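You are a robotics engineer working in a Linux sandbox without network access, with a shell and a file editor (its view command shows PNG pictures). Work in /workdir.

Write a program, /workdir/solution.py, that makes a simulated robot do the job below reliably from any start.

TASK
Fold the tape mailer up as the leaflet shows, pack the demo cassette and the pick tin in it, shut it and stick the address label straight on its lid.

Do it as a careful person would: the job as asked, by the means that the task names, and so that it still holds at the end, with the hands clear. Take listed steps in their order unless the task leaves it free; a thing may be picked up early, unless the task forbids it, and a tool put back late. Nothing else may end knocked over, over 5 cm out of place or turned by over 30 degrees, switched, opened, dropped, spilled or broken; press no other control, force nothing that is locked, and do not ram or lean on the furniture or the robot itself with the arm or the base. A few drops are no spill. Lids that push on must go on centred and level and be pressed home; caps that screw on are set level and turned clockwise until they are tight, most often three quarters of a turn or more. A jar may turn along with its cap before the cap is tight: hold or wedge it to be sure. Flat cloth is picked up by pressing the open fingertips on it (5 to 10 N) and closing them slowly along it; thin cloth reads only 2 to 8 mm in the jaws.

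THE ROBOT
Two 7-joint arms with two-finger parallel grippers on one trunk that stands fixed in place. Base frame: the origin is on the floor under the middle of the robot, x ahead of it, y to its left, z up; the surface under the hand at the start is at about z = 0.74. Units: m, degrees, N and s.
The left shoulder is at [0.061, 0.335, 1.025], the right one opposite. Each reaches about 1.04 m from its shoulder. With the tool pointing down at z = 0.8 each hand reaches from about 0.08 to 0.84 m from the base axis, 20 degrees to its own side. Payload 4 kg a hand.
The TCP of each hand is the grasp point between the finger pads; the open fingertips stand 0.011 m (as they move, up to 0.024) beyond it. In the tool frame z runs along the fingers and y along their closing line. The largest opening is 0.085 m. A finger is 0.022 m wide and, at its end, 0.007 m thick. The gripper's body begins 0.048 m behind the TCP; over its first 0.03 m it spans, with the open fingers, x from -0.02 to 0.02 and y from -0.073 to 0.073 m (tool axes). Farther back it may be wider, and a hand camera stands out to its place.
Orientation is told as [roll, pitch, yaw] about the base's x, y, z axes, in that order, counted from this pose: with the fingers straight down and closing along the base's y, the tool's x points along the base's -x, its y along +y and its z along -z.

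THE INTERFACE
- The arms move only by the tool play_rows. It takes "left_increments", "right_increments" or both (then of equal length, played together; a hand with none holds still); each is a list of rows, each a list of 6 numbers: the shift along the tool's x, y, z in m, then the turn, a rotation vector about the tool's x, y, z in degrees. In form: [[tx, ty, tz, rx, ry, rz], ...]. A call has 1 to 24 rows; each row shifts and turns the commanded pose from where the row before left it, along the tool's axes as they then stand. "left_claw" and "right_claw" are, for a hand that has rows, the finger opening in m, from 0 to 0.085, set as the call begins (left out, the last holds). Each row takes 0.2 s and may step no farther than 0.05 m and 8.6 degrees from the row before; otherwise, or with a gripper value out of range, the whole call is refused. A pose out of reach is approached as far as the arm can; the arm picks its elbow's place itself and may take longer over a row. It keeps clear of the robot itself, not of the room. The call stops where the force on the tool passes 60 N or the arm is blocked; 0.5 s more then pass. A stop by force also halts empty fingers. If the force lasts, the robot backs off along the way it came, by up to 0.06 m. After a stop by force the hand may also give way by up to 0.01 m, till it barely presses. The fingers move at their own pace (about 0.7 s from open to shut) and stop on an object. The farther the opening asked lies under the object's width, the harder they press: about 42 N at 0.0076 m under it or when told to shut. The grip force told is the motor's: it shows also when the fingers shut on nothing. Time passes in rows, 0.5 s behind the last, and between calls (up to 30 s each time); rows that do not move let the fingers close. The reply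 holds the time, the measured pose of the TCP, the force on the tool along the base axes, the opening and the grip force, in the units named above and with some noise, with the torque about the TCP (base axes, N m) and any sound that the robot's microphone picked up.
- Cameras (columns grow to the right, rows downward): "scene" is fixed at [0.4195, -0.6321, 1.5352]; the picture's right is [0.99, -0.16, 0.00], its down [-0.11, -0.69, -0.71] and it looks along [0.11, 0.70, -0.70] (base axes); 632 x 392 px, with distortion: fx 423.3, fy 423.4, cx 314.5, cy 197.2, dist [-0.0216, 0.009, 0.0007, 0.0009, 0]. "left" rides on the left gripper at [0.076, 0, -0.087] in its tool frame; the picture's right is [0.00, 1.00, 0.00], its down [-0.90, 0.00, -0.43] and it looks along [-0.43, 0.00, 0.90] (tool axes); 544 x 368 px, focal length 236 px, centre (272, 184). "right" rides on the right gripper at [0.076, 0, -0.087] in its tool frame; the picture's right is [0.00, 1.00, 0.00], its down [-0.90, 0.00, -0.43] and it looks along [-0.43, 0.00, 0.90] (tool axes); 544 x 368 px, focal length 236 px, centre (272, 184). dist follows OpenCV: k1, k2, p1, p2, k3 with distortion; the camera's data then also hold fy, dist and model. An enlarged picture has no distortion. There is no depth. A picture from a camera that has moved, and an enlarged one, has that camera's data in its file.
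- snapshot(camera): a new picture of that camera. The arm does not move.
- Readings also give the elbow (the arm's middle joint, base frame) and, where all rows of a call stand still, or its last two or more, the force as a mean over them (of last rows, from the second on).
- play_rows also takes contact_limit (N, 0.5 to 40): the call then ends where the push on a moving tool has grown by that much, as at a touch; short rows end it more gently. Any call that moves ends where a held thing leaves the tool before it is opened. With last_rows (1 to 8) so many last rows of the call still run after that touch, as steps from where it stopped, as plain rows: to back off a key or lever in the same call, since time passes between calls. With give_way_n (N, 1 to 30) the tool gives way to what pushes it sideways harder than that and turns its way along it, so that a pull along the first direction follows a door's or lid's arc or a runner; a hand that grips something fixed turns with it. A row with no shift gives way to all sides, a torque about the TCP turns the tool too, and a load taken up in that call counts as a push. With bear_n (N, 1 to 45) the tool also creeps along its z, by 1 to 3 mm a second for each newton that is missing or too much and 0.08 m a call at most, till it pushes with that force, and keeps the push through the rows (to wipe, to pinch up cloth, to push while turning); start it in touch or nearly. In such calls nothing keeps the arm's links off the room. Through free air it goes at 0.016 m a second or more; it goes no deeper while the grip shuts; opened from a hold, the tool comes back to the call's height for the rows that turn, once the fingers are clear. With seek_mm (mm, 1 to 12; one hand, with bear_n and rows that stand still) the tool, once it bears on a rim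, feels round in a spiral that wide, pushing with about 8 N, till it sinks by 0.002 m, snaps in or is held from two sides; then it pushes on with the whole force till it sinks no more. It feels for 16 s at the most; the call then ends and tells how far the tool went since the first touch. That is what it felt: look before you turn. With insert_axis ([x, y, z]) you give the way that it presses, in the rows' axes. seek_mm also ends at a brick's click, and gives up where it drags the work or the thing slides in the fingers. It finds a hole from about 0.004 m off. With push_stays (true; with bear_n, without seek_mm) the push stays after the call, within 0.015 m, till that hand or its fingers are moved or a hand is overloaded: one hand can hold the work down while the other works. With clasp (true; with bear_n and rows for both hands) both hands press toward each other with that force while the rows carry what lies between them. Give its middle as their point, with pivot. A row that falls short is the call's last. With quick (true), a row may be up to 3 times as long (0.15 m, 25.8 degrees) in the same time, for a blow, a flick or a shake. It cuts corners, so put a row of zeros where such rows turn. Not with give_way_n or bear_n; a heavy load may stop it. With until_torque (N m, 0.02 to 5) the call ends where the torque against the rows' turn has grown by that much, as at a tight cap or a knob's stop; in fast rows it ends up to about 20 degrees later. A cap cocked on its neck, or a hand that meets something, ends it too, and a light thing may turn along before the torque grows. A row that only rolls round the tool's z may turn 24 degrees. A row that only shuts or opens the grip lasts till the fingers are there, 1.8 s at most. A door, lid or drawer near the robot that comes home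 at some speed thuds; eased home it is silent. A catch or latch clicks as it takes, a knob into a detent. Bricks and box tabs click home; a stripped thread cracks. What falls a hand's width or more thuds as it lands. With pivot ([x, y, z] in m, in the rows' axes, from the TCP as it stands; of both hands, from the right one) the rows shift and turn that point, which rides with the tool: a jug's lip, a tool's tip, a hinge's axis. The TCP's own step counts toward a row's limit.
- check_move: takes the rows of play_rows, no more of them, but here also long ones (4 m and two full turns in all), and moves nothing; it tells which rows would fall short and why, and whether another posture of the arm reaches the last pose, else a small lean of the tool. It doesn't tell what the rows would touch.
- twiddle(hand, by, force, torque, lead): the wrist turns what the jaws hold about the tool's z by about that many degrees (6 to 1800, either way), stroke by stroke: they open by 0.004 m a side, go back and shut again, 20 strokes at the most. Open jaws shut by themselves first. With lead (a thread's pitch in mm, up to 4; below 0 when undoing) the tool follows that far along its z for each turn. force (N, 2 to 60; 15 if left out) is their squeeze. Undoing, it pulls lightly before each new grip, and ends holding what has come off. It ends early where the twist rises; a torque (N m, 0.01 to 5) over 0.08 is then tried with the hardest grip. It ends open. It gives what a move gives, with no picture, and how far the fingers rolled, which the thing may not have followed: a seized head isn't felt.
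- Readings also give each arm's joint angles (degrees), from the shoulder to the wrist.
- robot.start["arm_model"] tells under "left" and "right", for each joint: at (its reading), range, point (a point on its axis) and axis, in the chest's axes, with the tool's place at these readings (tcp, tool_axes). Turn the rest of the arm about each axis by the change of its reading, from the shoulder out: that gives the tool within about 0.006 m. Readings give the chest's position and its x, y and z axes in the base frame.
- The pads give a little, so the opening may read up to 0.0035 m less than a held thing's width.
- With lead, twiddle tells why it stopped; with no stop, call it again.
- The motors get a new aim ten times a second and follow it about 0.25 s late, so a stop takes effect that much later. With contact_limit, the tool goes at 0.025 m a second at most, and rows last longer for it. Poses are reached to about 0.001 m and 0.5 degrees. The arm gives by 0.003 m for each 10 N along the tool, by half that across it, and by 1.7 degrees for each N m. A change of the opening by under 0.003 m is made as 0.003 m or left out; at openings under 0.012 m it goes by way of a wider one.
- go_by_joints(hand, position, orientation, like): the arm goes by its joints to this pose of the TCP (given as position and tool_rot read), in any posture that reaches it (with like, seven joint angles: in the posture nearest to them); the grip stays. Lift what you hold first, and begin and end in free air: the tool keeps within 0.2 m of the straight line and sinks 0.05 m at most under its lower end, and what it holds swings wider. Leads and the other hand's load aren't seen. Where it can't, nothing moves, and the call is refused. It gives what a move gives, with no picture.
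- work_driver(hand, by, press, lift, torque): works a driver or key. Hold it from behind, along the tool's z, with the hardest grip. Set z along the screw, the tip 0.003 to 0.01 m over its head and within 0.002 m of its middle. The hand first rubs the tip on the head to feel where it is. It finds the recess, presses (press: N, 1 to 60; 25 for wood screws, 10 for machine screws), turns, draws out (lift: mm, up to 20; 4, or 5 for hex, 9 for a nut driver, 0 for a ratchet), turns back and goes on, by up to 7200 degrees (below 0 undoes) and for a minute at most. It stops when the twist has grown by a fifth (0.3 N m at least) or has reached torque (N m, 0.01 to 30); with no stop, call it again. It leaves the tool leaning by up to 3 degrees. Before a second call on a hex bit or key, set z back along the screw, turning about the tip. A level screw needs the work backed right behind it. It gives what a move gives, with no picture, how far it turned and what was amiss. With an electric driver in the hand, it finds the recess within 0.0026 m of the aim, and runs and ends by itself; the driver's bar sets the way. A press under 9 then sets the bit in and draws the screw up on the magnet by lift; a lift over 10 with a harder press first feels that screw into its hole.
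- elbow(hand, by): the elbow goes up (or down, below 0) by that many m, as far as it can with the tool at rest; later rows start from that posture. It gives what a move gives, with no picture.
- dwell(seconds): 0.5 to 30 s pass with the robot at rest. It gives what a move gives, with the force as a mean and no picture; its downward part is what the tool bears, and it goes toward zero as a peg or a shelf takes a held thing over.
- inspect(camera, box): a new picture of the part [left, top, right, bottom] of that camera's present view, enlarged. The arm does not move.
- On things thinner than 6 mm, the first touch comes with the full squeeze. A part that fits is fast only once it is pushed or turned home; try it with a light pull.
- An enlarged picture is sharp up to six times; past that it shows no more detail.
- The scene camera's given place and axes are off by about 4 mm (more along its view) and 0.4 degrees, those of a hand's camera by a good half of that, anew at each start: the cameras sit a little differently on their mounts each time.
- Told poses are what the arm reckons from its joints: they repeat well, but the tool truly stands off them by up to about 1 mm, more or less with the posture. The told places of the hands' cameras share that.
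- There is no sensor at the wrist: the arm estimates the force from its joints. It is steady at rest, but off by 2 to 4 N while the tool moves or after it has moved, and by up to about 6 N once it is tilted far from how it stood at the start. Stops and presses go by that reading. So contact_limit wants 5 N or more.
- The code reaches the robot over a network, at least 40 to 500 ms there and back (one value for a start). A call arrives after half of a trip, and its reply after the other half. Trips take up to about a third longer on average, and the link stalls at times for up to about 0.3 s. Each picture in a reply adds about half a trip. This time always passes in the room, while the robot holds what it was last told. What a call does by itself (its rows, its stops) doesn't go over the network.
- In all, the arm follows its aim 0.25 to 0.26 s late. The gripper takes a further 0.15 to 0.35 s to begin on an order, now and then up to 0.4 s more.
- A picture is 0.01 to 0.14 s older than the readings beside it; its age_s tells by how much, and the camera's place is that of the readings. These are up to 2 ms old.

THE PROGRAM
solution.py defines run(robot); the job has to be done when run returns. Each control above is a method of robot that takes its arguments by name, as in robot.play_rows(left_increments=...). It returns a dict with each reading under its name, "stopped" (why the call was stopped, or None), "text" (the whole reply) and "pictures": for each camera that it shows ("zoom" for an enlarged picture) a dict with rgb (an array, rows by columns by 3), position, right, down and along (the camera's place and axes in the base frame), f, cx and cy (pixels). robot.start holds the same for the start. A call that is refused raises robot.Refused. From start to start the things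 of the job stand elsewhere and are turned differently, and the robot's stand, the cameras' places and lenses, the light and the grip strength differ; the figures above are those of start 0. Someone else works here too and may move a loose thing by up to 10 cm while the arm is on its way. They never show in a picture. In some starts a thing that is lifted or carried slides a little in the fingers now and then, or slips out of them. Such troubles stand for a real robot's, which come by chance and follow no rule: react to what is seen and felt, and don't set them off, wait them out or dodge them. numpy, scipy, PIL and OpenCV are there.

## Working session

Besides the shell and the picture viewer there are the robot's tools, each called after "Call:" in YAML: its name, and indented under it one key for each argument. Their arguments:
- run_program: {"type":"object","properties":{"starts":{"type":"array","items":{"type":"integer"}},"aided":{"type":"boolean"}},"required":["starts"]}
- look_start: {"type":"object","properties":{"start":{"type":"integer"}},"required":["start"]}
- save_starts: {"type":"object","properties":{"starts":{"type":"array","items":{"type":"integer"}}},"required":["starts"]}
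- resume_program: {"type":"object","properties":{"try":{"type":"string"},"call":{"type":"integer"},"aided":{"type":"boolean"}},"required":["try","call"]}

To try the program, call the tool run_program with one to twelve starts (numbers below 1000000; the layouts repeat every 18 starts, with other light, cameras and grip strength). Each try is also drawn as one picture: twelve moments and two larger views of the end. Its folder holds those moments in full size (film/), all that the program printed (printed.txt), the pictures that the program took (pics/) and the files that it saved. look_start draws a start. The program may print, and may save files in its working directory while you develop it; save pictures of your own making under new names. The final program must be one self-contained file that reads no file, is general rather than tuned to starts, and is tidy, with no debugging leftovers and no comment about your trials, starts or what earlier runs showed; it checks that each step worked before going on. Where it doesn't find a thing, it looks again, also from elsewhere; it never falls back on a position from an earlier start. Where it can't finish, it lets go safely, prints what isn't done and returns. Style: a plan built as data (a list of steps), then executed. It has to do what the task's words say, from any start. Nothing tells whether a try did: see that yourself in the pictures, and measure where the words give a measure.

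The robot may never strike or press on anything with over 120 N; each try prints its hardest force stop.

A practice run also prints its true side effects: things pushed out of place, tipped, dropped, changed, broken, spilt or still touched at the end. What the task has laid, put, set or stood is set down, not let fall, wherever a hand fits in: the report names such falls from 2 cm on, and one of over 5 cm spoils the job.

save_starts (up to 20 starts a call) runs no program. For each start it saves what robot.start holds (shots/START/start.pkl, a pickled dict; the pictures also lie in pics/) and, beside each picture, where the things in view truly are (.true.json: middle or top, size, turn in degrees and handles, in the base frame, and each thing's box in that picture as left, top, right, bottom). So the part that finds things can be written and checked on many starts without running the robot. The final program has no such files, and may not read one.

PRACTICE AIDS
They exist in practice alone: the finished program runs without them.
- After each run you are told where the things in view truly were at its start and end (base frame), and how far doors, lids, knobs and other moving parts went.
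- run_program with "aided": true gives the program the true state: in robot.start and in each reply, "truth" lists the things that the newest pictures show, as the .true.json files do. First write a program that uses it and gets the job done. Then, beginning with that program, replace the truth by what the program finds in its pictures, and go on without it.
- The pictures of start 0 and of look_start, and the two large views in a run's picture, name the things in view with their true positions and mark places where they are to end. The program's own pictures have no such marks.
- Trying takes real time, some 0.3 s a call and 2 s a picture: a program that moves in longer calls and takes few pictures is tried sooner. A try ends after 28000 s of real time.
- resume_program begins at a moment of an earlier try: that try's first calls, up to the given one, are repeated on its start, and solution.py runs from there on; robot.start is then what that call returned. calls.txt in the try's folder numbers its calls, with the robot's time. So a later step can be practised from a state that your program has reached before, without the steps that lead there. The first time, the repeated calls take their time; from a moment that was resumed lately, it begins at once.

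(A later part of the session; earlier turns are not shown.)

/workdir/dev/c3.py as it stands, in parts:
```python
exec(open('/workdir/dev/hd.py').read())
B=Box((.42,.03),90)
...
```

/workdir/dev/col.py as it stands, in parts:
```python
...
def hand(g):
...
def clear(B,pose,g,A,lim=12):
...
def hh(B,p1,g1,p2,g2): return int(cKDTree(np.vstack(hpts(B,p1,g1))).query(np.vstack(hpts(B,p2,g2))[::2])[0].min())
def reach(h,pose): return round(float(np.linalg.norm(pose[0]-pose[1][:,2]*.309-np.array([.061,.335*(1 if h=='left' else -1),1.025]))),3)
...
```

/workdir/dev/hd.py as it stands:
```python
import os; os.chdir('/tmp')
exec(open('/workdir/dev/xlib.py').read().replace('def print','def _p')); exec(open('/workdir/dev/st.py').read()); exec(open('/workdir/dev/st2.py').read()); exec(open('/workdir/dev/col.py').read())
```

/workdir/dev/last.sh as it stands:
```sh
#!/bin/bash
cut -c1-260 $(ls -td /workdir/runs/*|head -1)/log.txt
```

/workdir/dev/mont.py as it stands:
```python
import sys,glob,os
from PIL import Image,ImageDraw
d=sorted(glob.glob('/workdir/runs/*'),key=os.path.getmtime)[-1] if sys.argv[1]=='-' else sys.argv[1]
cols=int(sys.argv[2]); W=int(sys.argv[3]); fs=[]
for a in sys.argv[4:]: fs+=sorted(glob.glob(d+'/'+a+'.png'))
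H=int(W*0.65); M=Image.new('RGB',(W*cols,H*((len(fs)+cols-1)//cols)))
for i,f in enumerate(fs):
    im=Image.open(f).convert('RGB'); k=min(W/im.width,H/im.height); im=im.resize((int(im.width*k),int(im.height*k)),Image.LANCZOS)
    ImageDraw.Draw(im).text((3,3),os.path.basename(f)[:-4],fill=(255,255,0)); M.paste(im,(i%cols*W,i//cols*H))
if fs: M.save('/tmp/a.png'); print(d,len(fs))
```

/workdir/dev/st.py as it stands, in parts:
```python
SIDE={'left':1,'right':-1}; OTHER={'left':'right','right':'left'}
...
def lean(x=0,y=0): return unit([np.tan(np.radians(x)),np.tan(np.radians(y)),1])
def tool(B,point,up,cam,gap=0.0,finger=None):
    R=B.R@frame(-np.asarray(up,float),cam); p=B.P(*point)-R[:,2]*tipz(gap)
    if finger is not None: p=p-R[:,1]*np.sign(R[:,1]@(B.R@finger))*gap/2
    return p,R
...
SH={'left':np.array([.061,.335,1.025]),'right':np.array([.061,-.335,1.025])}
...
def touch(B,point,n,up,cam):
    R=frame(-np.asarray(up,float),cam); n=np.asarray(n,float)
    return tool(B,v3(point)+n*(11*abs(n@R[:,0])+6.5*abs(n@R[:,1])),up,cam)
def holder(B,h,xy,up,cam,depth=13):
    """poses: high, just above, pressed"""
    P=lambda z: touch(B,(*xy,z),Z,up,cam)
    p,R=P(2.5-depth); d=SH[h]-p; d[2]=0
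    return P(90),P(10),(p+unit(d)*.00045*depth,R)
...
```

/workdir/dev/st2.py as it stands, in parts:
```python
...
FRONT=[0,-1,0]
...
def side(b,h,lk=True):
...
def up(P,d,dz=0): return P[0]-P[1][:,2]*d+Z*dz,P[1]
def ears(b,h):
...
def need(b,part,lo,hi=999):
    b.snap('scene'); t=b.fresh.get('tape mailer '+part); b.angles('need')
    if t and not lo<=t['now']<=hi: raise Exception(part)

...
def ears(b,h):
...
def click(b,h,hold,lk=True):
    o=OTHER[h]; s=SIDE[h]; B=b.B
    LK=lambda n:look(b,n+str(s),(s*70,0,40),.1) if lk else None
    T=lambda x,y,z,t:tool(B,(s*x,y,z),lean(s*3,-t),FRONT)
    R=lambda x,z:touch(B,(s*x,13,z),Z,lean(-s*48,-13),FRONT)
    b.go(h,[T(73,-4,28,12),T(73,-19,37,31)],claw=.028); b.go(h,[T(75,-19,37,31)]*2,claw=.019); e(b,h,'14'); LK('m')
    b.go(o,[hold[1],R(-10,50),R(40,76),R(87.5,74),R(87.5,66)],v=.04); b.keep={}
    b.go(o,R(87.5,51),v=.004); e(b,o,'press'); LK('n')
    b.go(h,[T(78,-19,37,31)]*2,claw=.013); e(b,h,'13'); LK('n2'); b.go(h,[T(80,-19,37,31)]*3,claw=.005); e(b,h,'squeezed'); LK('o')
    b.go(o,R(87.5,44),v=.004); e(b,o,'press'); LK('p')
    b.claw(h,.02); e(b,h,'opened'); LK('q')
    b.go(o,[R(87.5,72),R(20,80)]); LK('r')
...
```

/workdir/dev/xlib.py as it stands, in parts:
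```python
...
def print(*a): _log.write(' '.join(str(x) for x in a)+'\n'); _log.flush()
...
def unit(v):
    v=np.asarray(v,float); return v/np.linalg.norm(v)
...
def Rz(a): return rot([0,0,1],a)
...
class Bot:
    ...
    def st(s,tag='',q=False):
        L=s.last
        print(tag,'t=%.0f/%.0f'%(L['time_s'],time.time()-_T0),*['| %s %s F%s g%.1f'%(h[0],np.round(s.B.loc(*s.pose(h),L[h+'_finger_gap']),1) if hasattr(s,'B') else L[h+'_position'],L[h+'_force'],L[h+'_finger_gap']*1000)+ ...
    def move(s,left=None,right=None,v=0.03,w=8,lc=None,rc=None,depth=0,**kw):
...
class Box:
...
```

View /tmp/a.png

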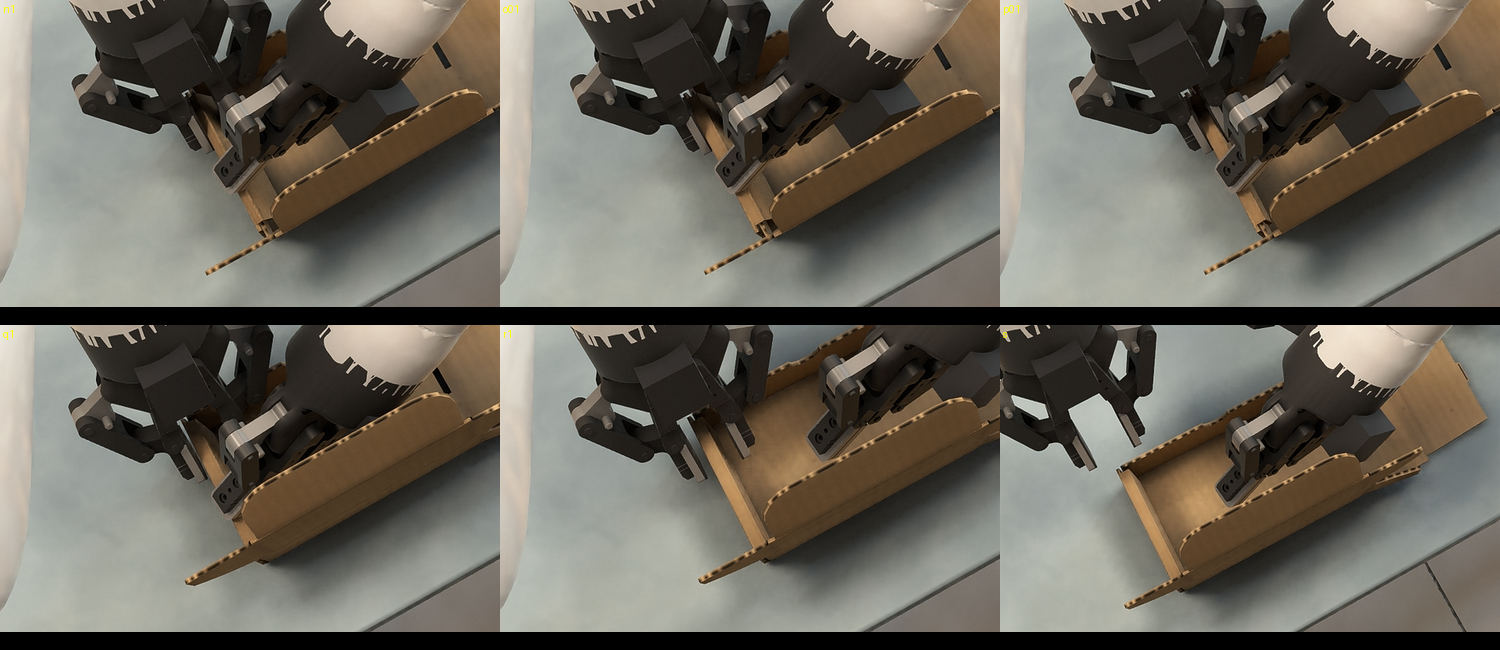

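```bash
cd /workdir/dev; cat > fake.py <<'EOF'
exec(open('/workdir/dev/hd.py').read())
class FR:
    def dwell(s,**k): return {}
class Fake:
    def __init__(s,B,cmd,gap={'left':0,'right':0}):
        s.B=B; s.cmd=dict(cmd); s.gap=dict(gap); s.rec=[]; s.r=FR(); s.keep={}; s.heard=False; s.n=0
        s.last={h+k:v for h in SIDE for k,v in(('_force',np.zeros(3)),('_finger_gap',.003))}; s.last.update(time_s=0,text='')
    def read(s,r): return r
    def pose(s,h): return s.cmd[h]
    def move(s,left=None,right=None,lc=None,rc=None,**k):
        s.n+=1
        if lc is not None: s.gap['left']=lc
        if rc is not None: s.gap['right']=rc
        P={h:(p if isinstance(p,list) else [p]) for h,p in(('left',left),('right',right)) if p is not None}
        for i in range(len(next(iter(P.values())))):
            c0=dict(s.cmd); k=max(1,max(int(np.linalg.norm(P[h][i][0]-c0[h][0])/.025) for h in P))
            for j in range(1,k+1):
                for h in P:
                    (p0,R0_),(p,R)=c0[h],P[h][i]; s.cmd[h]=(p0+(p-p0)*j/k,R0_@Rot.from_rotvec(Rot.from_matrix(R0_.T@R).as_rotvec()*j/k).as_matrix())
                s.rec.append((s.n,i,dict(s.cmd),dict(s.gap),list(P)))
    def go(s,h,path,claw=None,**k): s.move(**{h:path,h[0]+'c':claw})
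    def claw(s,h,g): s.gap[h]=g
    def snap(s,*a): pass
    def zoom(s,*a): pass
    def angles(s,*a): pass
def e(*a): pass
def look(*a,**k): pass
def locate(b): return b.B
def report(b,A,only=None,lim=6,hlim=10):
    for n,i,c,g,mv in b.rec:
        out={}
        for h in mv:
            d={k:v for k,v in clear(b.B,c[h],g[h],A,lim).items() if (only is None or k[2:] in only) and k!='f:table' and k!='f:base'}
            if d: out[h[0]]=d
            r=reach(h,c[h])
            if not .27<r<.725: out[h[0]+'reach']=r
        d=hh(b.B,c['left'],g['left'],c['right'],g['right'])
        if d<hlim: out['hh']=d
        if out: print(n,i,out)
EOF
cat > c4.py <<'EOF'
exec(open('/workdir/dev/fake.py').read())
B=Box((.42,.03),90)
A={'front':88,'back':88,'lid':0,'tuck':23,'fear+':90,'bear+':90,'out+':90,'top+':80,'in+':100}
b=Fake(B,{'left':tool(B,(100,-30,130),lean(25,-20),FRONT),'right':tool(B,(-160,-70,110),lean(-42,0),FRONT)})
ears(b,'right'); n1=len(b.rec); side(b,'right',False)
for x,y,lx,ly in [(20,-8,38,-10),(0,-8,25,-12),(-5,-8,28,-14),(5,-8,22,-14),(10,-8,20,-14),(-10,-8,30,-14),(15,-8,15,-14),(-10,-8,32,-14)]:
    hold=holder(B,'left',(x,y),lean(lx,ly),FRONT); p=touch(B,(x,y,2.5),Z,lean(lx,ly),FRONT)
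    d=[hh(B,p,0,r[2]['right'],r[3]['right']) for r in b.rec]
    print((x,y,lx,ly),clear(B,p,0,A,14),reach('left',p),'ears',min(d[:n1]),'side',min(d[n1:]),b.rec[n1+int(np.argmin(d[n1:]))][:2])
EOF
python3 c4.py
```

```text
(20, -8, 38, -10) {'f:base': 0, 'H:front': 11, 'H:fear+': -1, 'H:bear+': 1, 'H:out+': -1, 'H:top+': 0, 'H:in+': -1, 'f:table': 2} 0.421 ears 70 side 46 (17, 0)
(0, -8, 25, -12) {'f:base': 0, 'H:front': 7, 'H:fear+': -1, 'H:out+': 0, 'H:top+': -1, 'H:in+': -1, 'f:table': 2} 0.462 ears 49 side 5 (17, 0)
(-5, -8, 28, -14) {'f:base': 0, 'H:front': 3, 'H:fear+': -1, 'H:out+': -1, 'H:top+': -1, 'H:in+': -1, 'f:table': 2} 0.466 ears 44 side 5 (17, 0)
(5, -8, 22, -14) {'f:base': 1, 'H:front': 5, 'H:fear+': 1, 'H:out+': 0, 'H:top+': 0, 'H:in+': -1, 'f:table': 2} 0.477 ears 53 side 5 (17, 0)
(10, -8, 20, -14) {'f:base': 1, 'H:front': 5, 'H:fear+': 0, 'H:out+': 1, 'H:top+': -1, 'H:in+': -1, 'f:table': 2} 0.48 ears 58 side 7 (17, 0)
(-10, -8, 30, -14) {'f:base': 0, 'H:front': 3, 'H:fear+': -1, 'H:out+': -1, 'H:top+': -1, 'H:in+': -1, 'f:table': 2} 0.463 ears 39 side 4 (17, 0)
(15, -8, 15, -14) {'f:base': 0, 'H:front': 6, 'H:fear+': 4, 'H:out+': 3, 'H:top+': 0, 'H:in+': 0, 'f:table': 2} 0.492 ears 55 side 4 (17, 0)
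(-10, -8, 32, -14) {'f:base': 0, 'H:front': 3, 'H:fear+': -1, 'H:bear+': 13, 'H:out+': -1, 'H:top+': -1, 'H:in+': -1, 'f:table': 2} 0.459 ears 40 side 7 (17, 0)
```

```bash
cd /workdir/dev; cat > c4.py <<'EOF'
exec(open('/workdir/dev/fake.py').read())
B=Box((.42,.03),90); s=1
A={'front':88,'back':88,'lid':0,'tuck':25,'fear+':90,'bear+':90,'out+':90,'top+':80,'in+':100,'fear-':90,'bear-':90,'out-':90,'top-':80,'in-':100}
T=lambda x,y,z,t:tool(B,(s*x,y,z),lean(0,-t),FRONT)
for y,lx,ly in [(13,48,13),(13,48,17),(13,48,21),(10,48,17),(16,48,21),(18,48,25),(13,44,17)]:
    R=lambda x,z:touch(B,(s*x,y,z),Z,lean(-s*lx,-ly),FRONT)
    print((y,lx,ly),clear(B,R(85,57),0,A,14),clear(B,R(85,72),0,A,10),[ (hh(B,R(85,57),0,T(78,yy,37,t),.014)) for yy,t in((-19,31),(-22,35),(-24,31))])
print([clear(B,T(78,yy,37,t),.014,A,8) for yy,t in((-19,31),(-22,35),(-24,31))])
print([clear(B,T(80,yy,z,t),.03,A,12) for yy,z,t in((-4,28,12),(-4,28,15),(0,28,15),(-8,28,12))])
EOF
python3 c4.py
```

```text
(13, 48, 13) {'H:lid': 4, 'H:tuck': 0, 'f:bear+': 7, 'f:out+': 1, 'f:top+': 0, 'f:in+': 1} {'H:lid': 5, 'H:tuck': -1} [7, 5, 5]
(13, 48, 17) {'H:lid': 10, 'H:tuck': 5, 'f:bear+': 8, 'f:out+': 0, 'f:top+': 0, 'f:in+': 1} {'H:tuck': 0} [4, 3, 3]
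(13, 48, 21) {'H:tuck': 12, 'f:bear+': 8, 'f:out+': 0, 'f:top+': 0, 'f:in+': 1} {'H:tuck': 6} [0, 0, 0]
(10, 48, 17) {'H:lid': 13, 'H:tuck': 8, 'f:bear+': 9, 'f:out+': 0, 'f:top+': 0, 'f:in+': 1} {'H:tuck': 2} [3, 4, 3]
(16, 48, 21) {'H:lid': 13, 'H:tuck': 9, 'f:bear+': 7, 'f:out+': 0, 'f:top+': 0, 'f:in+': 1} {'H:tuck': 3} [1, 1, 1]
(18, 48, 25) {'H:tuck': 13, 'f:bear+': 7, 'f:out+': 0, 'f:top+': -1, 'f:in+': 1} {'H:tuck': 7} [0, 0, 0]
(13, 44, 17) {'H:lid': 12, 'H:tuck': 5, 'f:bear+': 8, 'f:out+': 1, 'f:top+': 0, 'f:in+': 1} {'H:tuck': 0} [0, 0, 0]
[{'f:front': 5, 'H:front': 6, 'f:fear+': 4, 'f:out+': 0, 'H:out+': 6, 'f:top+': 0, 'H:top+': 6, 'f:in+': 5, 'H:in+': 6}, {'f:front': 0, 'H:front': 6, 'f:fear+': 4, 'H:fear+': 8, 'f:out+': 0, 'H:out+': 6, 'f:top+': 0, 'H:top+': 7, 'f:in+': 5, 'H:in+': 7}, {'f:front': 1, 'H:front': 7, 'f:fear+': 4, 'f:out+': 0, 'H:out+': 8, 'f:top+': 0, 'f:in+': 5}]
[{'H:fear+': 12, 'f:out+': 10, 'H:out+': 7, 'f:top+': 10, 'H:top+': 6, 'f:in+': 11, 'H:in+': 6}, {'H:fear+': 10, 'f:out+': 10, 'H:out+': 6, 'f:top+': 10, 'H:top+': 5, 'f:in+': 11, 'H:in+': 5}, {'H:fear+': 12, 'f:out+': 10, 'H:out+': 6, 'f:top+': 10, 'H:top+': 5, 'f:in+': 11, 'H:in+': 5}, {'H:fear+': 11, 'f:out+': 10, 'H:out+': 7, 'f:top+': 10, 'H:top+': 6, 'f:in+': 11, 'H:in+': 6}]
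```

```bash
cd /workdir/dev; cat >> st2.py <<'EOF'
def click(b,h,leave,lk=True):
    o=OTHER[h]; s=SIDE[h]; B=b.B; b.heard=False
    LK=lambda n:look(b,n+str(s),(s*70,0,40),.1) if lk else None
    T=lambda x,y,z,t:tool(B,(s*x,y,z),lean(0,-t),FRONT)
    def R(x,z,fw=15):
        p,Q=touch(B,(s*x,12,z),Z,lean(-s*48,-fw),FRONT); d=SH[o]-p; d[2]=0
        return p+unit(d)*.00035*max(0,59-z),Q
    b.go(h,[T(72,-4,28,12),T(71,-19,37,31)],claw=.028); b.go(h,[T(74,-19,37,31)]*2,claw=.019); e(b,h,'19')
    b.go(o,leave+[R(40,76,19),R(86.5,72,16),R(86.5,66)],v=.04,claw=0); b.keep={}
    for i,x in enumerate((86.5,84.5,83,85.5)):
        b.go(o,[R(x,65),R(x,55),R(x,44)],v=.005); e(b,o,'press'); LK('n%d'%i)
        if b.heard: break
        b.go(h,[T(78.5,-19,37,31)]*3,claw=.005); e(b,h,'squeezed'); LK('o%d'%i)
        if b.heard: break
        b.go(h,[T(77,-19,37,31)]*3,claw=.014); e(b,h,'14'); LK('p%d'%i)
        if b.heard: break
        b.go(h,[T(78.5,-19,37,31)]*3,claw=.005); e(b,h,'squeezed'); LK('q%d'%i)
        if b.heard: break
        b.go(h,[T(78,-19,37,31)]*3,claw=.022); e(b,h,'22'); LK('qq%d'%i)
        if b.heard: break
        b.go(h,[T(77,-19,37,31)]*3,claw=.013); b.go(o,R(x,65),v=.01)
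    b.go(o,[R(x,68),R(60,72,20),R(0,80,24),R(-80,100,24)]); LK('r')
    if not b.heard: raise Exception('no click')
def clamp(b,h,press=6):
    s=SIDE[h]; B=b.B
    T=lambda y,z,t:tool(B,(s*80.4,y,z),lean(0,-t),FRONT)
    b.go(h,[T(-19,37,31)]*2+[T(-8,31,14)],claw=.024); b.go(h,[T(-8,31,14)]*3,claw=0); e(b,h,'clamp')
    P=T(-8,31-press,14); b.go(h,P,v=.005); b.keep={h:P}; e(b,h,'held')
    return [T(-8,31,14),up(T(-8,31,14),.05)]
EOF
cat > e40.py <<'EOF'
def run(robot):
    b=Bot(robot); h='left'; o='right'; s=1; b.B=B=Box((.419,.029),90)
    hold=holder(B,'right',(-20,-8),lean(-38,-10),FRONT); b.cmd[o]=hold[2]
    click(b,h,[hold[1],touch(B,(-10,12,50),Z,lean(-48,-15),FRONT)]); B=locate(b); b.st(q=1)
    leave=clamp(b,h); B=locate(b)
    h,o=o,h; s=-1
    b.go(h,[tool(B,(-160,-70,110),lean(-42,0),FRONT)],v=.045)
    ears(b,h); B=locate(b); side(b,h,True); need(b,'left outer wall',80)
    b.go(o,[leave[0]]*3+[leave[1]],claw=.03)
    click(b,h,[touch(B,(40,0,100),Z,lean(30,-20),FRONT),touch(B,(10,12,85),Z,lean(48,-20),FRONT)]); look(b,'z',r=.2)
EOF
cat > c4.py <<'EOF'
exec(open('/workdir/dev/fake.py').read())
B=Box((.42,.03),90); s=1
A={'front':88,'back':88,'lid':0,'tuck':25,'fear+':90,'bear+':90,'out+':90,'top+':80,'in+':100}
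b=Fake(B,{'left':tool(B,(78,-19,37),lean(0,-31),FRONT),'right':touch(B,(86,12,57),Z,lean(-48,-15),FRONT)},{'left':.02,'right':0})
R=lambda x,z,fw:touch(B,(s*x,12,z),Z,lean(-s*48,-fw),FRONT)
b.go('right',[R(86,68,15),R(60,72,20),R(0,80,24),R(-80,100,24)])
leave=clamp(b,'left'); b.go('right',[tool(B,(-160,-70,110),lean(-42,0),FRONT)])
ears(b,'right'); side(b,'right',False)
b.go('left',[leave[0]]*3+[leave[1]],claw=.03); print('click from',b.n)
try: click(b,'right',[touch(B,(40,0,100),Z,lean(30,-20),FRONT),touch(B,(10,12,85),Z,lean(48,-20),FRONT)],False)
except Exception as x: pass
b.rec=[r for r in b.rec if r[0]<28]
report(b,A,only=['front','back','lid','tuck','out+','top+','wing+','wing-'],lim=4,hlim=5)
EOF
python3 c4.py
```

```text
click from 23
1 0 {'r': {'H:tuck': 0}}
3 0 {'l': {'f:out+': 0, 'f:top+': -1}}
3 1 {'l': {'f:out+': 0, 'f:top+': -1}}
3 2 {'l': {'f:out+': 0, 'f:top+': -1}}
4 0 {'l': {'f:out+': 0, 'H:out+': 2, 'f:top+': 0, 'H:top+': 1}}
21 1 {'r': {'H:wing-': 4}}
26 2 {'l': {'H:tuck': 2}}
26 2 {'l': {'H:tuck': 3}}
26 3 {'l': {'H:tuck': -1}, 'hh': 3}
26 4 {'l': {'H:tuck': 0}, 'hh': 2}
27 0 {'l': {'H:tuck': 0}, 'hh': 2}
27 1 {'l': {'H:tuck': 3}, 'hh': 0}
27 2 {'hh': 0}
```

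```bash
cd /workdir/dev; python3 - <<'EOF'
s=open('st2.py').read()
i=s.rfind('def click(')
t=s[i:].replace('fw=15','fw=13').replace('(s*x,12,z)','(s*x,13,z)').replace('R(40,76,19),R(86.5,72,16)','R(40,76,17),R(86.5,72,13)').replace('R(60,72,20)','R(60,70,17)')
open('st2.py','w').write(s[:i]+t)
EOF
./mk.sh e40.py; cat mk.sh
```

```text
#!/bin/bash
cat /workdir/dev/xlib.py /workdir/dev/st.py /workdir/dev/st2.py $1 > /workdir/solution.py
```

Call:
resume_program:
  try: "052_start9"
  call: 133
  aided: true

```text
start 9: the program crashed; ended at 248 s after 29 calls; force stops 1, the hardest at 75 N; side effects: post box right side is still touched; post box right inner is still touched; picture: runs/057_start9/film.png
truly, at the start (base frame, m): tape mailer middle [0.494, 0.085, 0.741], turned 153.0 degrees; demo cassette middle [0.575, 0.369, 0.786], turned 9.0 degrees; tape mailer inside top [0.492, 0.082, 0.743], turned 153.0 degrees; pick tin middle [0.587, 0.3, 0.76], turned 9.0 degrees; address label middle [0.46, -0.27, 0.816], turned -75.0 degrees; order board middle [0.58, 0.339, 0.751], turned 9.0 degrees; tape mailer right front ear middle [0.438, 0.198, 0.741], turned to -0.0 degrees (shut 90.0, open 0.0); tape mailer front wall middle [0.529, 0.153, 0.741], turned to 0.0 degrees (shut 90.0, open 0.0); tape mailer lid middle [0.426, -0.05, 0.741], turned to -0.0 degrees (shut 90.0, open 0.0); tape mailer left lid wing middle [0.507, -0.091, 0.741], turned to 0.0 degrees (shut 90.0, open 0.0); tape mailer tuck flap middle [0.393, -0.113, 0.741], turned to -0.0 degrees (shut 90.0, open 0.0); tape mailer left front ear middle [0.618, 0.107, 0.741], turned to -0.0 degrees (shut 90.0, open 0.0); label feeder middle [0.513, -0.256, 0.777],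 turned -75.0 degrees; tape mailer back wall middle [0.46, 0.017, 0.741], turned to -0.0 degrees (shut 90.0, open 0.0); tape mailer right outer wall middle [0.395, 0.136, 0.741], turned to -0.0 degrees (shut 90.0, open 0.0); tape mailer left back ear middle [0.55, -0.027, 0.741], turned to 0.0 degrees (shut 90.0, open 0.0)
truly, at the end (base frame, m): tape mailer middle [0.422, 0.03, 0.742], turned 90.0 degrees; demo cassette middle [0.575, 0.369, 0.786], turned 9.0 degrees; tape mailer inside top [0.418, 0.03, 0.743], turned 90.0 degrees; pick tin middle [0.587, 0.3, 0.76], turned 9.0 degrees; address label middle [0.46, -0.27, 0.815], turned -75.0 degrees; tape mailer right wall top middle [0.422, 0.11, 0.797], turned to 77.5 degrees (shut 90.0, open 0.0); tape mailer right inner wall middle [0.422, 0.107, 0.771], turned to 102.9 degrees (shut 90.0, open 0.0); tape mailer right outer wall middle [0.422, 0.114, 0.769], turned to 90.0 degrees (shut 90.0, open 0.0); tape mailer right front ear middle [0.45, 0.11, 0.768], turned to 89.5 degrees (shut 90.0, open 0.0); tape mailer right back ear middle [0.393, 0.11, 0.768], turned to 89.5 degrees (shut 90.0, open 0.0); tape mailer left front ear middle [0.474, -0.071, 0.767], turned to -7.1 degrees (shut 90.0, open 0.0); tape mailer right lid wing middle [0.37, 0.122, 0.844], turned to 1.4 degrees (shut 90.0, open 0.0); tape mailer front wall middle [0.472, 0.03, 0.769], turned to 88.4 degrees (shut 90.0, open 0.0); tape mailer back wall middle [0.372, 0.03, 0.769], turned to 88.3 degrees (shut 90.0, open 0.0); tape mailer left wall top middle [0.422, -0.112, 0.742], turned to 0.6 degrees (shut 90.0, open 0.0); tape mailer left inner wall middle [0.422, -0.141, 0.742], turned to -0.0 degrees (shut 90.0, open 0.0)
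truly, parts that move: tape mailer right front ear turns from 90 (shut) to 0 (open) degrees: -0 at the start, -0 to 90 on the way, 89.5 at the end; tape mailer front wall turns from 90 (shut) to 0 (open) degrees: 0 at the start, 0 to 88.4 on the way, 88.4 at the end; tape mailer lid turns from 90 (shut) to 0 (open) degrees: -0 at the start, -1 to 1.1 on the way, -1 at the end; tape mailer left lid wing turns from 90 (shut) to 0 (open) degrees: 0 at the start, 0 to 0.2 on the way, 0.2 at the end; tape mailer tuck flap turns from 90 (shut) to 0 (open) degrees: -0 at the start, -0 to 22.7 on the way, 22.6 at the end; tape mailer left front ear turns from 90 (shut) to 0 (open) degrees: -0 at the start, -7.1 to -0 on the way, -7.1 at the end; tape mailer back wall turns from 90 (shut) to 0 (open) degrees: -0 at the start, -0 to 88.3 on the way, 88.3 at the end; tape mailer right outer wall turns from 90 (shut) to 0 (open) degrees: -0 at the start, -0 to 90.4 on the way, 90 at the end
Traceback (most recent call last):
  File "solution.py", line 487, in run
    ears(b,h); B=locate(b); side(b,h,True); need(b,'left outer wall',80)
    ~~~~^^^^^
  File "solution.py", line 313, in ears
    b.go(h,[up(a0,.06,.05),up(a0,.05),a0],claw=0,v=.04)
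    ~~~~^^^^^^^^^^^^^^^^^^^^^^^^^^^^^^^^^^^^^^^^^^^^^^^
  File "solution.py", line 77, in go
    return s.move(**{h:path,h[0]+'c':claw},**kw)
           ~~~~~~^^^^^^^^^^^^^^^^^^^^^^^^^^^^^^^
  File "solution.py", line 64, in move
    if rep['stopped'] and 'passed its limit' in rep['stopped']: raise Exception('force')
                                                                ^^^^^^^^^^^^^^^^^^^^^^^^
Exception: force
```

```bash
cd /workdir/dev; ./last.sh; python3 mont.py - 3 500 n01 o01 p01 q01 r1 'film/*1[01]*'; ls /workdir/runs/057_start9/film; tail -12 /workdir/runs/057_start9/calls.txt
```

```text
   19 left err [-0.1 -0.4 -0.7] F [-2.3  0.6 -1.2] gap 21.6 t=214 
TEXT stopped in row 7 (left hand): the held thing left the tool; the commanded pose is now the measured one
   press right err [ 1.8 -2.5 10.3] F [-2.1 -1.2 22. ] gap 0.0 t=220 
n01 back=81 front=82 -backear=-7 -frontear=-7 +backear=89 +frontear=89 +inner=82 +outer=89 +walltop=78 tuckflap=23 [0.419, 0.028, 0.742] 90.0
   squeezed left err [ 0.9  0.3 -0.4] F [0.2 1.7 1.3] gap 9.2 t=222 
o01 back=81 front=82 +backear=90 +frontear=90 +inner=112 +outer=90 +walltop=68 tuckflap=23 [0.419, 0.028, 0.742] 90.0
   14 left err [ 0.9  0.2 -1.1] F [-1.   0.4 -0.6] gap 13.6 t=224 
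p01 back=81 front=82 +backear=90 +frontear=90 +inner=103 +outer=90 +walltop=76 tuckflap=23 [0.419, 0.028, 0.742] 90.0
   squeezed left err [ 1.1 -0.  -1.1] F [-0.7 -0.4 -0.6] gap 9.7 t=226 
q01 back=82 front=82 +backear=90 +frontear=90 +inner=104 +outer=90 +walltop=76 tuckflap=23 [0.419, 0.028, 0.742] 90.0
   22 left err [ 1.5  0.2 -0.9] F [-0.7 -0.5  0.3] gap 21.6 t=228 
qq01 back=82 front=82 +backear=90 +frontear=90 +inner=102 +outer=90 +walltop=77 tuckflap=23 [0.419, 0.028, 0.742] 90.0
   press right err [ 3.  -2.2 10.2] F [ 0.9 -2.4 20.8] gap 0.0 t=234 
n11 back=82 front=82 +backear=90 +frontear=90 +inner=100 +outer=90 +walltop=80 tuckflap=23 [0.419, 0.028, 0.741] 90.0
TEXT heard: click
   squeezed left err [ 0.8  0.9 -0.5] F [-0.6  1.7  0.1] gap 9.7 t=236 
o11 back=87 front=88 +backear=90 +frontear=90 +inner=100 +outer=90 +walltop=80 tuckflap=23 [0.419, 0.028, 0.742] 90.0
r1 front=88 -backear=-7 -frontear=-7 +backear=90 +frontear=90 +inner=101 +outer=90 +walltop=80 [0.42, 0.029, 0.742] 90.0
loc front=88 -backear=-7 -frontear=-7 +backear=90 +frontear=90 +inner=101 +outer=90 +walltop=80 [0.42, 0.029, 0.742] 90.0
 t=239/82 | l [ 80.  -18.8  36.6] F[0.0, -0.7, -0.1] g9.7 q[21, 56, -2, 73, -9, 80, -19] | r [-80.4  13.8 106.4] F[0.2, -1.4, -0.2] g0.0 q[-18, 50, -36, 106, -31, 46, 21]
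   clamp left err [ 1.   0.2 -1.2] F [-0.3 -0.6 -1.4] gap 9.7 t=243 
   held left err [0.9 0.  4.6] F [ 1.4  2.4 10.9] gap 9.7 t=244 
loc back=88 front=88 -backear=-7 +backear=90 +frontear=90 +inner=103 +outer=90 +walltop=78 [0.42, 0.03, 0.741] 90.0
TEXT stopped in row 5 (right hand): the force on the tool passed its limit at 75 N (the readings are from after the stop); the commanded pose is now the measured one
/workdir/runs/057_start9 10
00_210s.png
01_210s.png
02_210s.png
03_222s.png
04_222s.png
05_234s.png
06_234s.png
07_239s.png
08_239s.png
09_244s.png
10_244s.png
11_248s.png
151 234.1 s inspect
152 235.8 s play_rows
153 236.0 s inspect
154 238.7 s play_rows
155 238.9 s inspect
156 239.4 s snapshot
157 241.2 s play_rows
158 243.0 s play_rows
159 244.1 s play_rows
160 244.3 s snapshot
161 246.5 s play_rows
162 248.3 s play_rows
```

View /workdir/runs/057_start9/film.png

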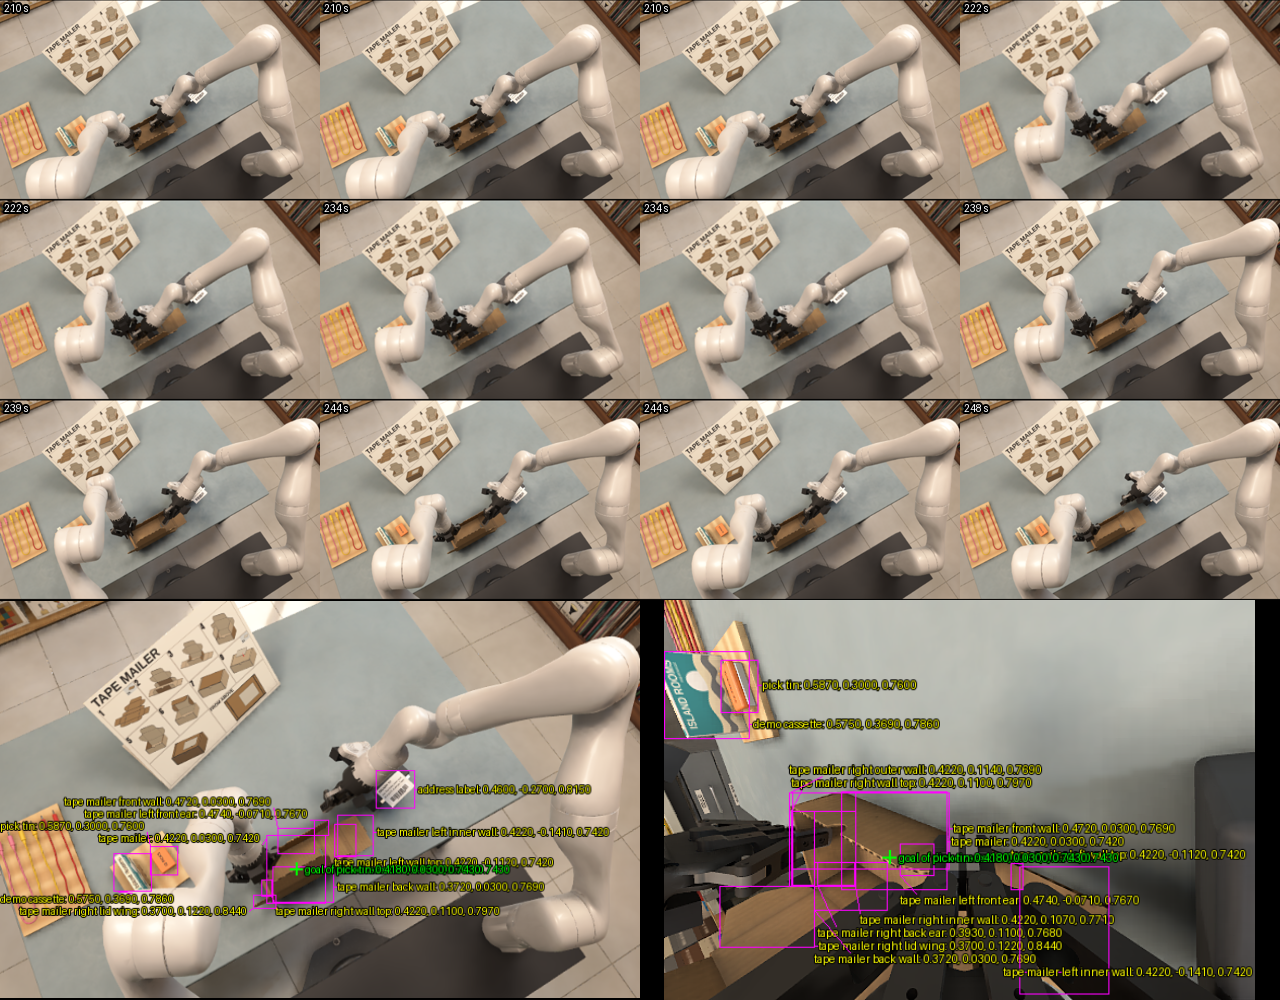

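```bash
cd /workdir/dev
cat >> fake.py <<'EOF'
def obst(b,obs,lim=15):
    for n,i,c,g,mv in b.rec:
        for h in mv:
            p,R=c[h]; P=np.vstack(hand(g[h]*1000))/1000@R.T+p
            for name,(x,y,a,w,d,top) in obs.items():
                q=(P-[x,y,0])@Rz(a); dd=np.linalg.norm(np.maximum(np.c_[np.abs(q[:,:2])-[w,d],q[:,2]-top],0),axis=1).min()*1000
                if dd<lim: print('OBST',n,i,h,name,round(dd))
O9={'feeder':(.513,-.256,-75,.06,.059,.816),'label':(.46,-.27,-75,.04,.028,.817),'board':(.58,.339,9,.07,.075,.77),'cassette':(.575,.369,9,.055,.009,.822)}
EOF
cat >> st2.py <<'EOF'
def clamp(b,h,to=None,press=6):
    s=SIDE[h]; B=b.B
    T=lambda y,z,t,B=B:tool(B,(s*80.4,y,z),lean(0,-t),FRONT)
    b.go(h,[T(-19,37,31)]*2+[T(-8,31,14)],claw=.024); b.go(h,[T(-8,31,14)]*3,claw=0); e(b,h,'clamp')
    if to is not None: B=b.B=Box(to[:2],to[2]); b.go(h,T(-8,31.5,14,B),v=.02)
    P=T(-8,31-press,14,B); b.go(h,P,v=.005); b.keep={h:P}; e(b,h,'held')
    return [T(-8,31,14,B),up(T(-8,31,14,B),.05)]
EOF
cat > e41.py <<'EOF'
def run(robot):
    b=Bot(robot); h='right'; o='left'; s=-1; B=locate(b)
    b.go(h,[tool(B,(-120,-40,130),lean(-42,-10),FRONT)],v=.045)
    leave=clamp(b,o,(.42,.115,90)); B=locate(b)
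    ears(b,h); B=locate(b); side(b,h,True); need(b,'left outer wall',80)
    b.go(o,[leave[0]]*3+[leave[1]],claw=.03)
    click(b,h,[touch(B,(40,0,100),Z,lean(30,-20),FRONT),touch(B,(10,12,85),Z,lean(48,-20),FRONT)]); look(b,'z',r=.2)
EOF
cat > c4.py <<'EOF'
exec(open('/workdir/dev/fake.py').read())
B=Box((.42,.115),90); s=1
b=Fake(B,{'left':tool(B,(78,-19,37),lean(0,-31),FRONT),'right':tool(B,(-205,-40,130),lean(-42,-10),FRONT)},{'left':.02,'right':0})
leave=clamp(b,'left')
ears(b,'right'); side(b,'right',False)
b.go('left',[leave[0]]*3+[leave[1]],claw=.03); print('click from',b.n)
try: click(b,'right',[touch(B,(40,0,100),Z,lean(30,-20),FRONT),touch(B,(10,12,85),Z,lean(48,-20),FRONT)],False)
except Exception as x: pass
obst(b,O9); print(min(reach(h,r[2][h]) for r in b.rec for h in SIDE),max(reach(h,r[2][h]) for r in b.rec for h in SIDE))
EOF
python3 c4.py; ./mk.sh e41.py
```

```text
click from 21
0.319 0.669
```

Call:
resume_program:
  try: "057_start9"
  call: 156
  aided: true

```text
start 9: the program crashed; ended at 363 s after 92 calls; force stops 0; side effects: post box left side is still touched; post box left inner is still touched; picture: runs/058_start9/film.png
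truly, at the start (base frame, m): tape mailer middle [0.494, 0.085, 0.741], turned 153.0 degrees; demo cassette middle [0.575, 0.369, 0.786], turned 9.0 degrees; tape mailer inside top [0.492, 0.082, 0.743], turned 153.0 degrees; pick tin middle [0.587, 0.3, 0.76], turned 9.0 degrees; address label middle [0.46, -0.27, 0.816], turned -75.0 degrees; order board middle [0.58, 0.339, 0.751], turned 9.0 degrees; tape mailer right front ear middle [0.438, 0.198, 0.741], turned to -0.0 degrees (shut 90.0, open 0.0); tape mailer front wall middle [0.529, 0.153, 0.741], turned to 0.0 degrees (shut 90.0, open 0.0); tape mailer lid middle [0.426, -0.05, 0.741], turned to -0.0 degrees (shut 90.0, open 0.0); tape mailer left lid wing middle [0.507, -0.091, 0.741], turned to 0.0 degrees (shut 90.0, open 0.0); tape mailer tuck flap middle [0.393, -0.113, 0.741], turned to -0.0 degrees (shut 90.0, open 0.0); tape mailer left front ear middle [0.618, 0.107, 0.741], turned to -0.0 degrees (shut 90.0, open 0.0); label feeder middle [0.513, -0.256, 0.777], turned -75.0 degrees; tape mailer back wall middle [0.46, 0.017, 0.741], turned to -0.0 degrees (shut 90.0, open 0.0); tape mailer right outer wall middle [0.395, 0.136, 0.741], turned to -0.0 degrees (shut 90.0, open 0.0); tape mailer left back ear middle [0.55, -0.027, 0.741], turned to 0.0 degrees (shut 90.0, open 0.0)
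truly, at the end (base frame, m): tape mailer middle [0.429, 0.117, 0.741], turned 96.0 degrees; demo cassette middle [0.575, 0.369, 0.786], turned 9.0 degrees; tape mailer inside top [0.425, 0.116, 0.743], turned 96.0 degrees; pick tin middle [0.587, 0.3, 0.76], turned 9.0 degrees; tape mailer left wall top middle [0.437, 0.037, 0.798], turned to 66.6 degrees (shut 90.0, open 0.0); tape mailer left inner wall middle [0.436, 0.042, 0.773], turned to 108.1 degrees (shut 90.0, open 0.0); tape mailer left outer wall middle [0.437, 0.034, 0.769], turned to 89.6 degrees (shut 90.0, open 0.0); tape mailer left front ear middle [0.465, 0.04, 0.768], turned to 89.4 degrees (shut 90.0, open 0.0); tape mailer right lid wing middle [0.367, 0.203, 0.844], turned to 1.2 degrees (shut 90.0, open 0.0); tape mailer left back ear middle [0.408, 0.034, 0.768], turned to 89.4 degrees (shut 90.0, open 0.0); tape mailer right wall top middle [0.421, 0.197, 0.797], turned to 75.9 degrees (shut 90.0, open 0.0); tape mailer left lid wing middle [0.384, 0.02, 0.844], turned to 0.1 degrees (shut 90.0, open 0.0); tape mailer front wall middle [0.478, 0.122, 0.769], turned to 89.0 degrees (shut 90.0, open 0.0); tape mailer right inner wall middle [0.422, 0.193, 0.771], turned to 103.1 degrees (shut 90.0, open 0.0); tape mailer right outer wall middle [0.421, 0.2, 0.769], turned to 89.6 degrees (shut 90.0, open 0.0); tape mailer right front ear middle [0.449, 0.199, 0.768], turned to 89.4 degrees (shut 90.0, open 0.0)
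truly, parts that move: tape mailer right front ear turns from 90 (shut) to 0 (open) degrees: -0 at the start, -0 to 90 on the way, 89.4 at the end; tape mailer front wall turns from 90 (shut) to 0 (open) degrees: 0 at the start, 0 to 89 on the way, 89 at the end; tape mailer lid turns from 90 (shut) to 0 (open) degrees: -0 at the start, -5.6 to 1.1 on the way, -3.1 at the end; tape mailer left lid wing turns from 90 (shut) to 0 (open) degrees: 0 at the start, 0 to 0.2 on the way, 0.1 at the end; tape mailer tuck flap turns from 90 (shut) to 0 (open) degrees: -0 at the start, -0 to 22.7 on the way, 19.6 at the end; tape mailer left front ear turns from 90 (shut) to 0 (open) degrees: -0 at the start, -7.1 to 146.5 on the way, 89.4 at the end; tape mailer back wall turns from 90 (shut) to 0 (open) degrees: -0 at the start, -0 to 88.8 on the way, 87.6 at the end; tape mailer right outer wall turns from 90 (shut) to 0 (open) degrees: -0 at the start, -0 to 90.4 on the way, 89.6 at the end
Traceback (most recent call last):
  File "solution.py", line 493, in run
    click(b,h,[touch(B,(40,0,100),Z,lean(30,-20),FRONT),touch(B,(10,12,85),Z,lean(48,-20),FRONT)]); look(b,'z',r=.2)
    ~~~~~^^^^^^^^^^^^^^^^^^^^^^^^^^^^^^^^^^^^^^^^^^^^^^^^^^^^^^^^^^^^^^^^^^^^^^^^^^^^^^^^^^^^^^^^^
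  File "solution.py", line 473, in click
    if not b.heard: raise Exception('no click')
                    ^^^^^^^^^^^^^^^^^^^^^^^^^^^
Exception: no click
```

```bash
cd /workdir/dev; ./last.sh | sed 's/+backear=.. +frontear=.. +inner=1.. +outer=.. +walltop=..//' | head -60; python3 mont.py - 4 400 e-1-1 e-11 f-1 g-1 h-1 i-1 j-1 k-1 l-1 n0-1 o0-1 n1-1
```

```text
loc front=88 -backear=-7 -frontear=-7  [0.42, 0.029, 0.742] 90.0
   clamp left err [-0.   0.4 -0.2] F [0.5 0.7 0.1] gap 9.7 t=245 
   held left err [-0.6  0.5  5.7] F [ 1.1  1.6 12. ] gap 9.7 t=248 
loc back=88 front=88  tuckflap=21 [0.42, 0.115, 0.742] 90.0
   ear right err [0.  0.9 0. ] F [-1.8  0.3 -1.8] gap 0.0 t=257 
e-1-1 front=89 -backear=-7 -frontear=145  [0.42, 0.115, 0.742] 90.0
   ear right err [-0.7  0.5  0.1] F [-1.1 -1.2 -1.2] gap 0.0 t=268 
e-11 back=89 -backear=151 -frontear=83  [0.42, 0.115, 0.742] 90.0
loc back=89 front=89 -backear=87  [0.421, 0.115, 0.742] 90.0
   in right err [-5.2 -0.1  2.1] F [-10.   -0.6   5.9] gap 31.6 t=276 
f-1 front=89 -backear=87 -frontear=83 -inner=78 -walltop=7  [0.421, 0.116, 0.741] 90.0
   pinch right err [-0.3  0.6  0.1] F [-2.7 -0.5 -0.2] gap 3.2 t=282 
   raised right err [-1.2  0.4 -0.6] F [-3.4 -2.6 -1.1] gap 3.2 t=284 
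g-1 front=89 -backear=88 -frontear=88 -inner=24 -outer=80  [0.421, 0.116, 0.742] 90.0
h-1 back=89 front=89 -inner=41 -outer=38 -walltop=2  [0.421, 0.115, 0.741] 90.0
i-1 front=89 -backear=87 -frontear=87 -inner=60 -outer=68 -walltop=5  [0.421, 0.115, 0.741] 90.0
   over right err [-1.7  0.2  1.3] F [-4.4 -0.5  5. ] gap 46.1 t=291 
j-1 front=89 -backear=90 -frontear=90 -inner=80 -outer=90 -walltop=10  [0.421, 0.116, 0.741] 90.0
   down right err [ 0.4  1.6 -0.2] F [-0.7 -0.8 -0.5] gap 45.2 t=294 
k-1 front=89 -backear=89 -frontear=89 -inner=115 -outer=90 -walltop=11  [0.421, 0.116, 0.741] 90.0
   26 right err [ 0.2  0.6 -0.3] F [-1.   1.7  2.9] gap 26.7 t=295 
l-1 front=89 -backear=90 -frontear=90 -inner=140 -outer=90 -walltop=10  [0.421, 0.115, 0.741] 90.0
need -backear=90 -frontear=90 -inner=140 -outer=90 -walltop=10  [0.421, 0.115, 0.741] 90.0
   19 right err [ 0.1  0.6 -0.6] F [-2.  -0.7 -0.2] gap 22.0 t=301 
TEXT stopped in row 7 (right hand): the held thing left the tool; the commanded pose is now the measured one
   press left err [-0.3 -6.1 10.3] F [ 3.2 -5.9 26. ] gap 0.0 t=308 
n0-1 back=87 front=89 -backear=89 -frontear=89 -inner=81 -outer=89 -walltop=84 lid=-5 +inner=103 +walltop=76 tuckflap=20 [0.435, 0.119, 0.742] 94.0
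   squeezed right err [ 1.3  3.7 -0.1] F [-0.1  3.6  0.5] gap 14.4 t=310 
o0-1 back=87 front=89 -backear=90 -frontear=90 -inner=97 -outer=90 -walltop=73 lid=-6 +inner=103 +walltop=76 tuckflap=20 [0.433, 0.116, 0.741] 94.0
   14 right err [ 0.2  1.  -0.4] F [ 0.  -1.5 -0.4] gap 14.8 t=312 
p0-1 back=87 front=89 -backear=90 -frontear=90 -inner=98 -outer=90 -walltop=73 lid=-6 +inner=103 +walltop=76 tuckflap=20 [0.433, 0.116, 0.741] 94.0
   squeezed right err [ 0.4  1.  -0.2] F [-0.6 -0.2  0.3] gap 12.7 t=314 
q0-1 back=87 front=89 -backear=90 -frontear=90 -inner=106 -outer=90 -walltop=69 lid=-6 +inner=103 +walltop=76 tuckflap=20 [0.433, 0.116, 0.741] 94.0
   22 right err [-0.   0.9 -0.2] F [-1.  -0.6 -0.9] gap 22.0 t=316 
qq0-1 back=87 front=89 -backear=90 -frontear=90 -inner=109 -outer=90 -walltop=70 lid=-6 +inner=103 +walltop=76 tuckflap=20 [0.433, 0.116, 0.741] 94.0
   press left err [-1.4 -2.8 11.2] F [ 0.8 -3.1 28.5] gap 0.0 t=321 
n1-1 back=87 front=89 -backear=89 -frontear=89 -inner=104 -outer=90 -walltop=71 lid=-4 +inner=103 +walltop=76 tuckflap=20 [0.43, 0.117, 0.741] 95.0
   squeezed right err [ 1.   1.5 -0.2] F [-0.1  2.2  2.2] gap 11.6 t=324 
o1-1 back=87 front=89 -backear=90 -frontear=90 -inner=108 -outer=90 -walltop=70 lid=-4 +inner=103 +walltop=76 tuckflap=20 [0.431, 0.116, 0.741] 95.0
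   14 right err [-0.2  1.1 -1.1] F [-1.3 -1.1  0. ] gap 14.4 t=326 
p1-1 back=87 front=89 -backear=90 -frontear=90 -inner=108 -outer=90 -walltop=70 lid=-4 +inner=103 +walltop=76 tuckflap=20 [0.431, 0.116, 0.741] 95.0
   squeezed right err [ 0.6  1.4 -1. ] F [ 1.6  0.1 -1. ] gap 11.6 t=328 
q1-1 back=87 front=89 -backear=90 -frontear=90 -inner=108 -outer=90 -walltop=70 lid=-5 +inner=103 +walltop=76 tuckflap=20 [0.431, 0.116, 0.741] 95.0
   22 right err [-0.   1.  -0.8] F [-1.  -1.1 -0.5] gap 22.4 t=330 
qq1-1 back=87 front=89 -backear=90 -frontear=90 -inner=108 -outer=90 -walltop=70 lid=-5 +inner=103 +walltop=76 tuckflap=20 [0.432, 0.116, 0.741] 94.0
   press left err [-1.3 -2.7 11.7] F [-0.4 -2.2 29.9] gap 0.0 t=336 
n2-1 back=87 front=89 -backear=89 -frontear=89 -inner=103 -outer=90 -walltop=71 lid=-3 +inner=103 +walltop=76 tuckflap=20 [0.429, 0.117, 0.741] 96.0
   squeezed right err [ 1.6  1.1 -0.4] F [ 2.6 -1.  -0.5] gap 12.5 t=337 
o2-1 back=87 front=89 -backear=90 -frontear=90 -inner=107 -outer=90 -walltop=70 lid=-4 +inner=103 +walltop=76 tuckflap=20 [0.429, 0.117, 0.741] 95.0
   14 right err [ 0.3  0.9 -0.9] F [-1.   0.1 -0.5] gap 14.4 t=339 
p2-1 back=87 front=89 -backear=89 -frontear=89 -inner=106 -outer=90 -walltop=71 lid=-4 +inner=103 +walltop=76 tuckflap=20 [0.429, 0.117, 0.741] 95.0
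   squeezed right err [ 1.2  1.5 -0.5] F [ 2.  -0.2 -0.7] gap 12.5 t=341 
q2-1 back=87 front=89 -backear=90 -frontear=90 -inner=107 -outer=90 -walltop=70 lid=-4 +inner=103 +walltop=76 tuckflap=20 [0.43, 0.117, 0.741] 95.0
   22 right err [ 0.1  0.7 -0.3] F [-1.2  0.2  0.3] gap 22.4 t=344 
qq2-1 back=87 front=89 -backear=90 -frontear=90 -inner=106 -outer=90 -walltop=70 lid=-4 +inner=103 +walltop=76 tuckflap=20 [0.43, 0.116, 0.741] 95.0
   press left err [-1.4 -2.8 11.2] F [ 0.  -3.5 29.1] gap 0.0 t=349 
n3-1 back=88 front=89 -backear=89 -frontear=89 -inner=105 -outer=90 -walltop=71 lid=-3 +inner=103 +walltop=76 tuckflap=20 [0.428, 0.117, 0.741] 96.0
   squeezed right err [ 1.   1.1 -0.2] F [ 1.7 -3.8 -0.9] gap 12.0 t=351 
o3-1 back=88 front=89 -backear=90 -frontear=90 -inner=108 -outer=90 -walltop=70 lid=-4 +inner=103 +walltop=76 tuckflap=20 [0.429, 0.116, 0.741] 95.0
   14 right err [ 0.1  0.6 -0.1] F [-0.5 -1.1 -0.5] gap 14.0 t=353 
/workdir/runs/058_start9 12
```

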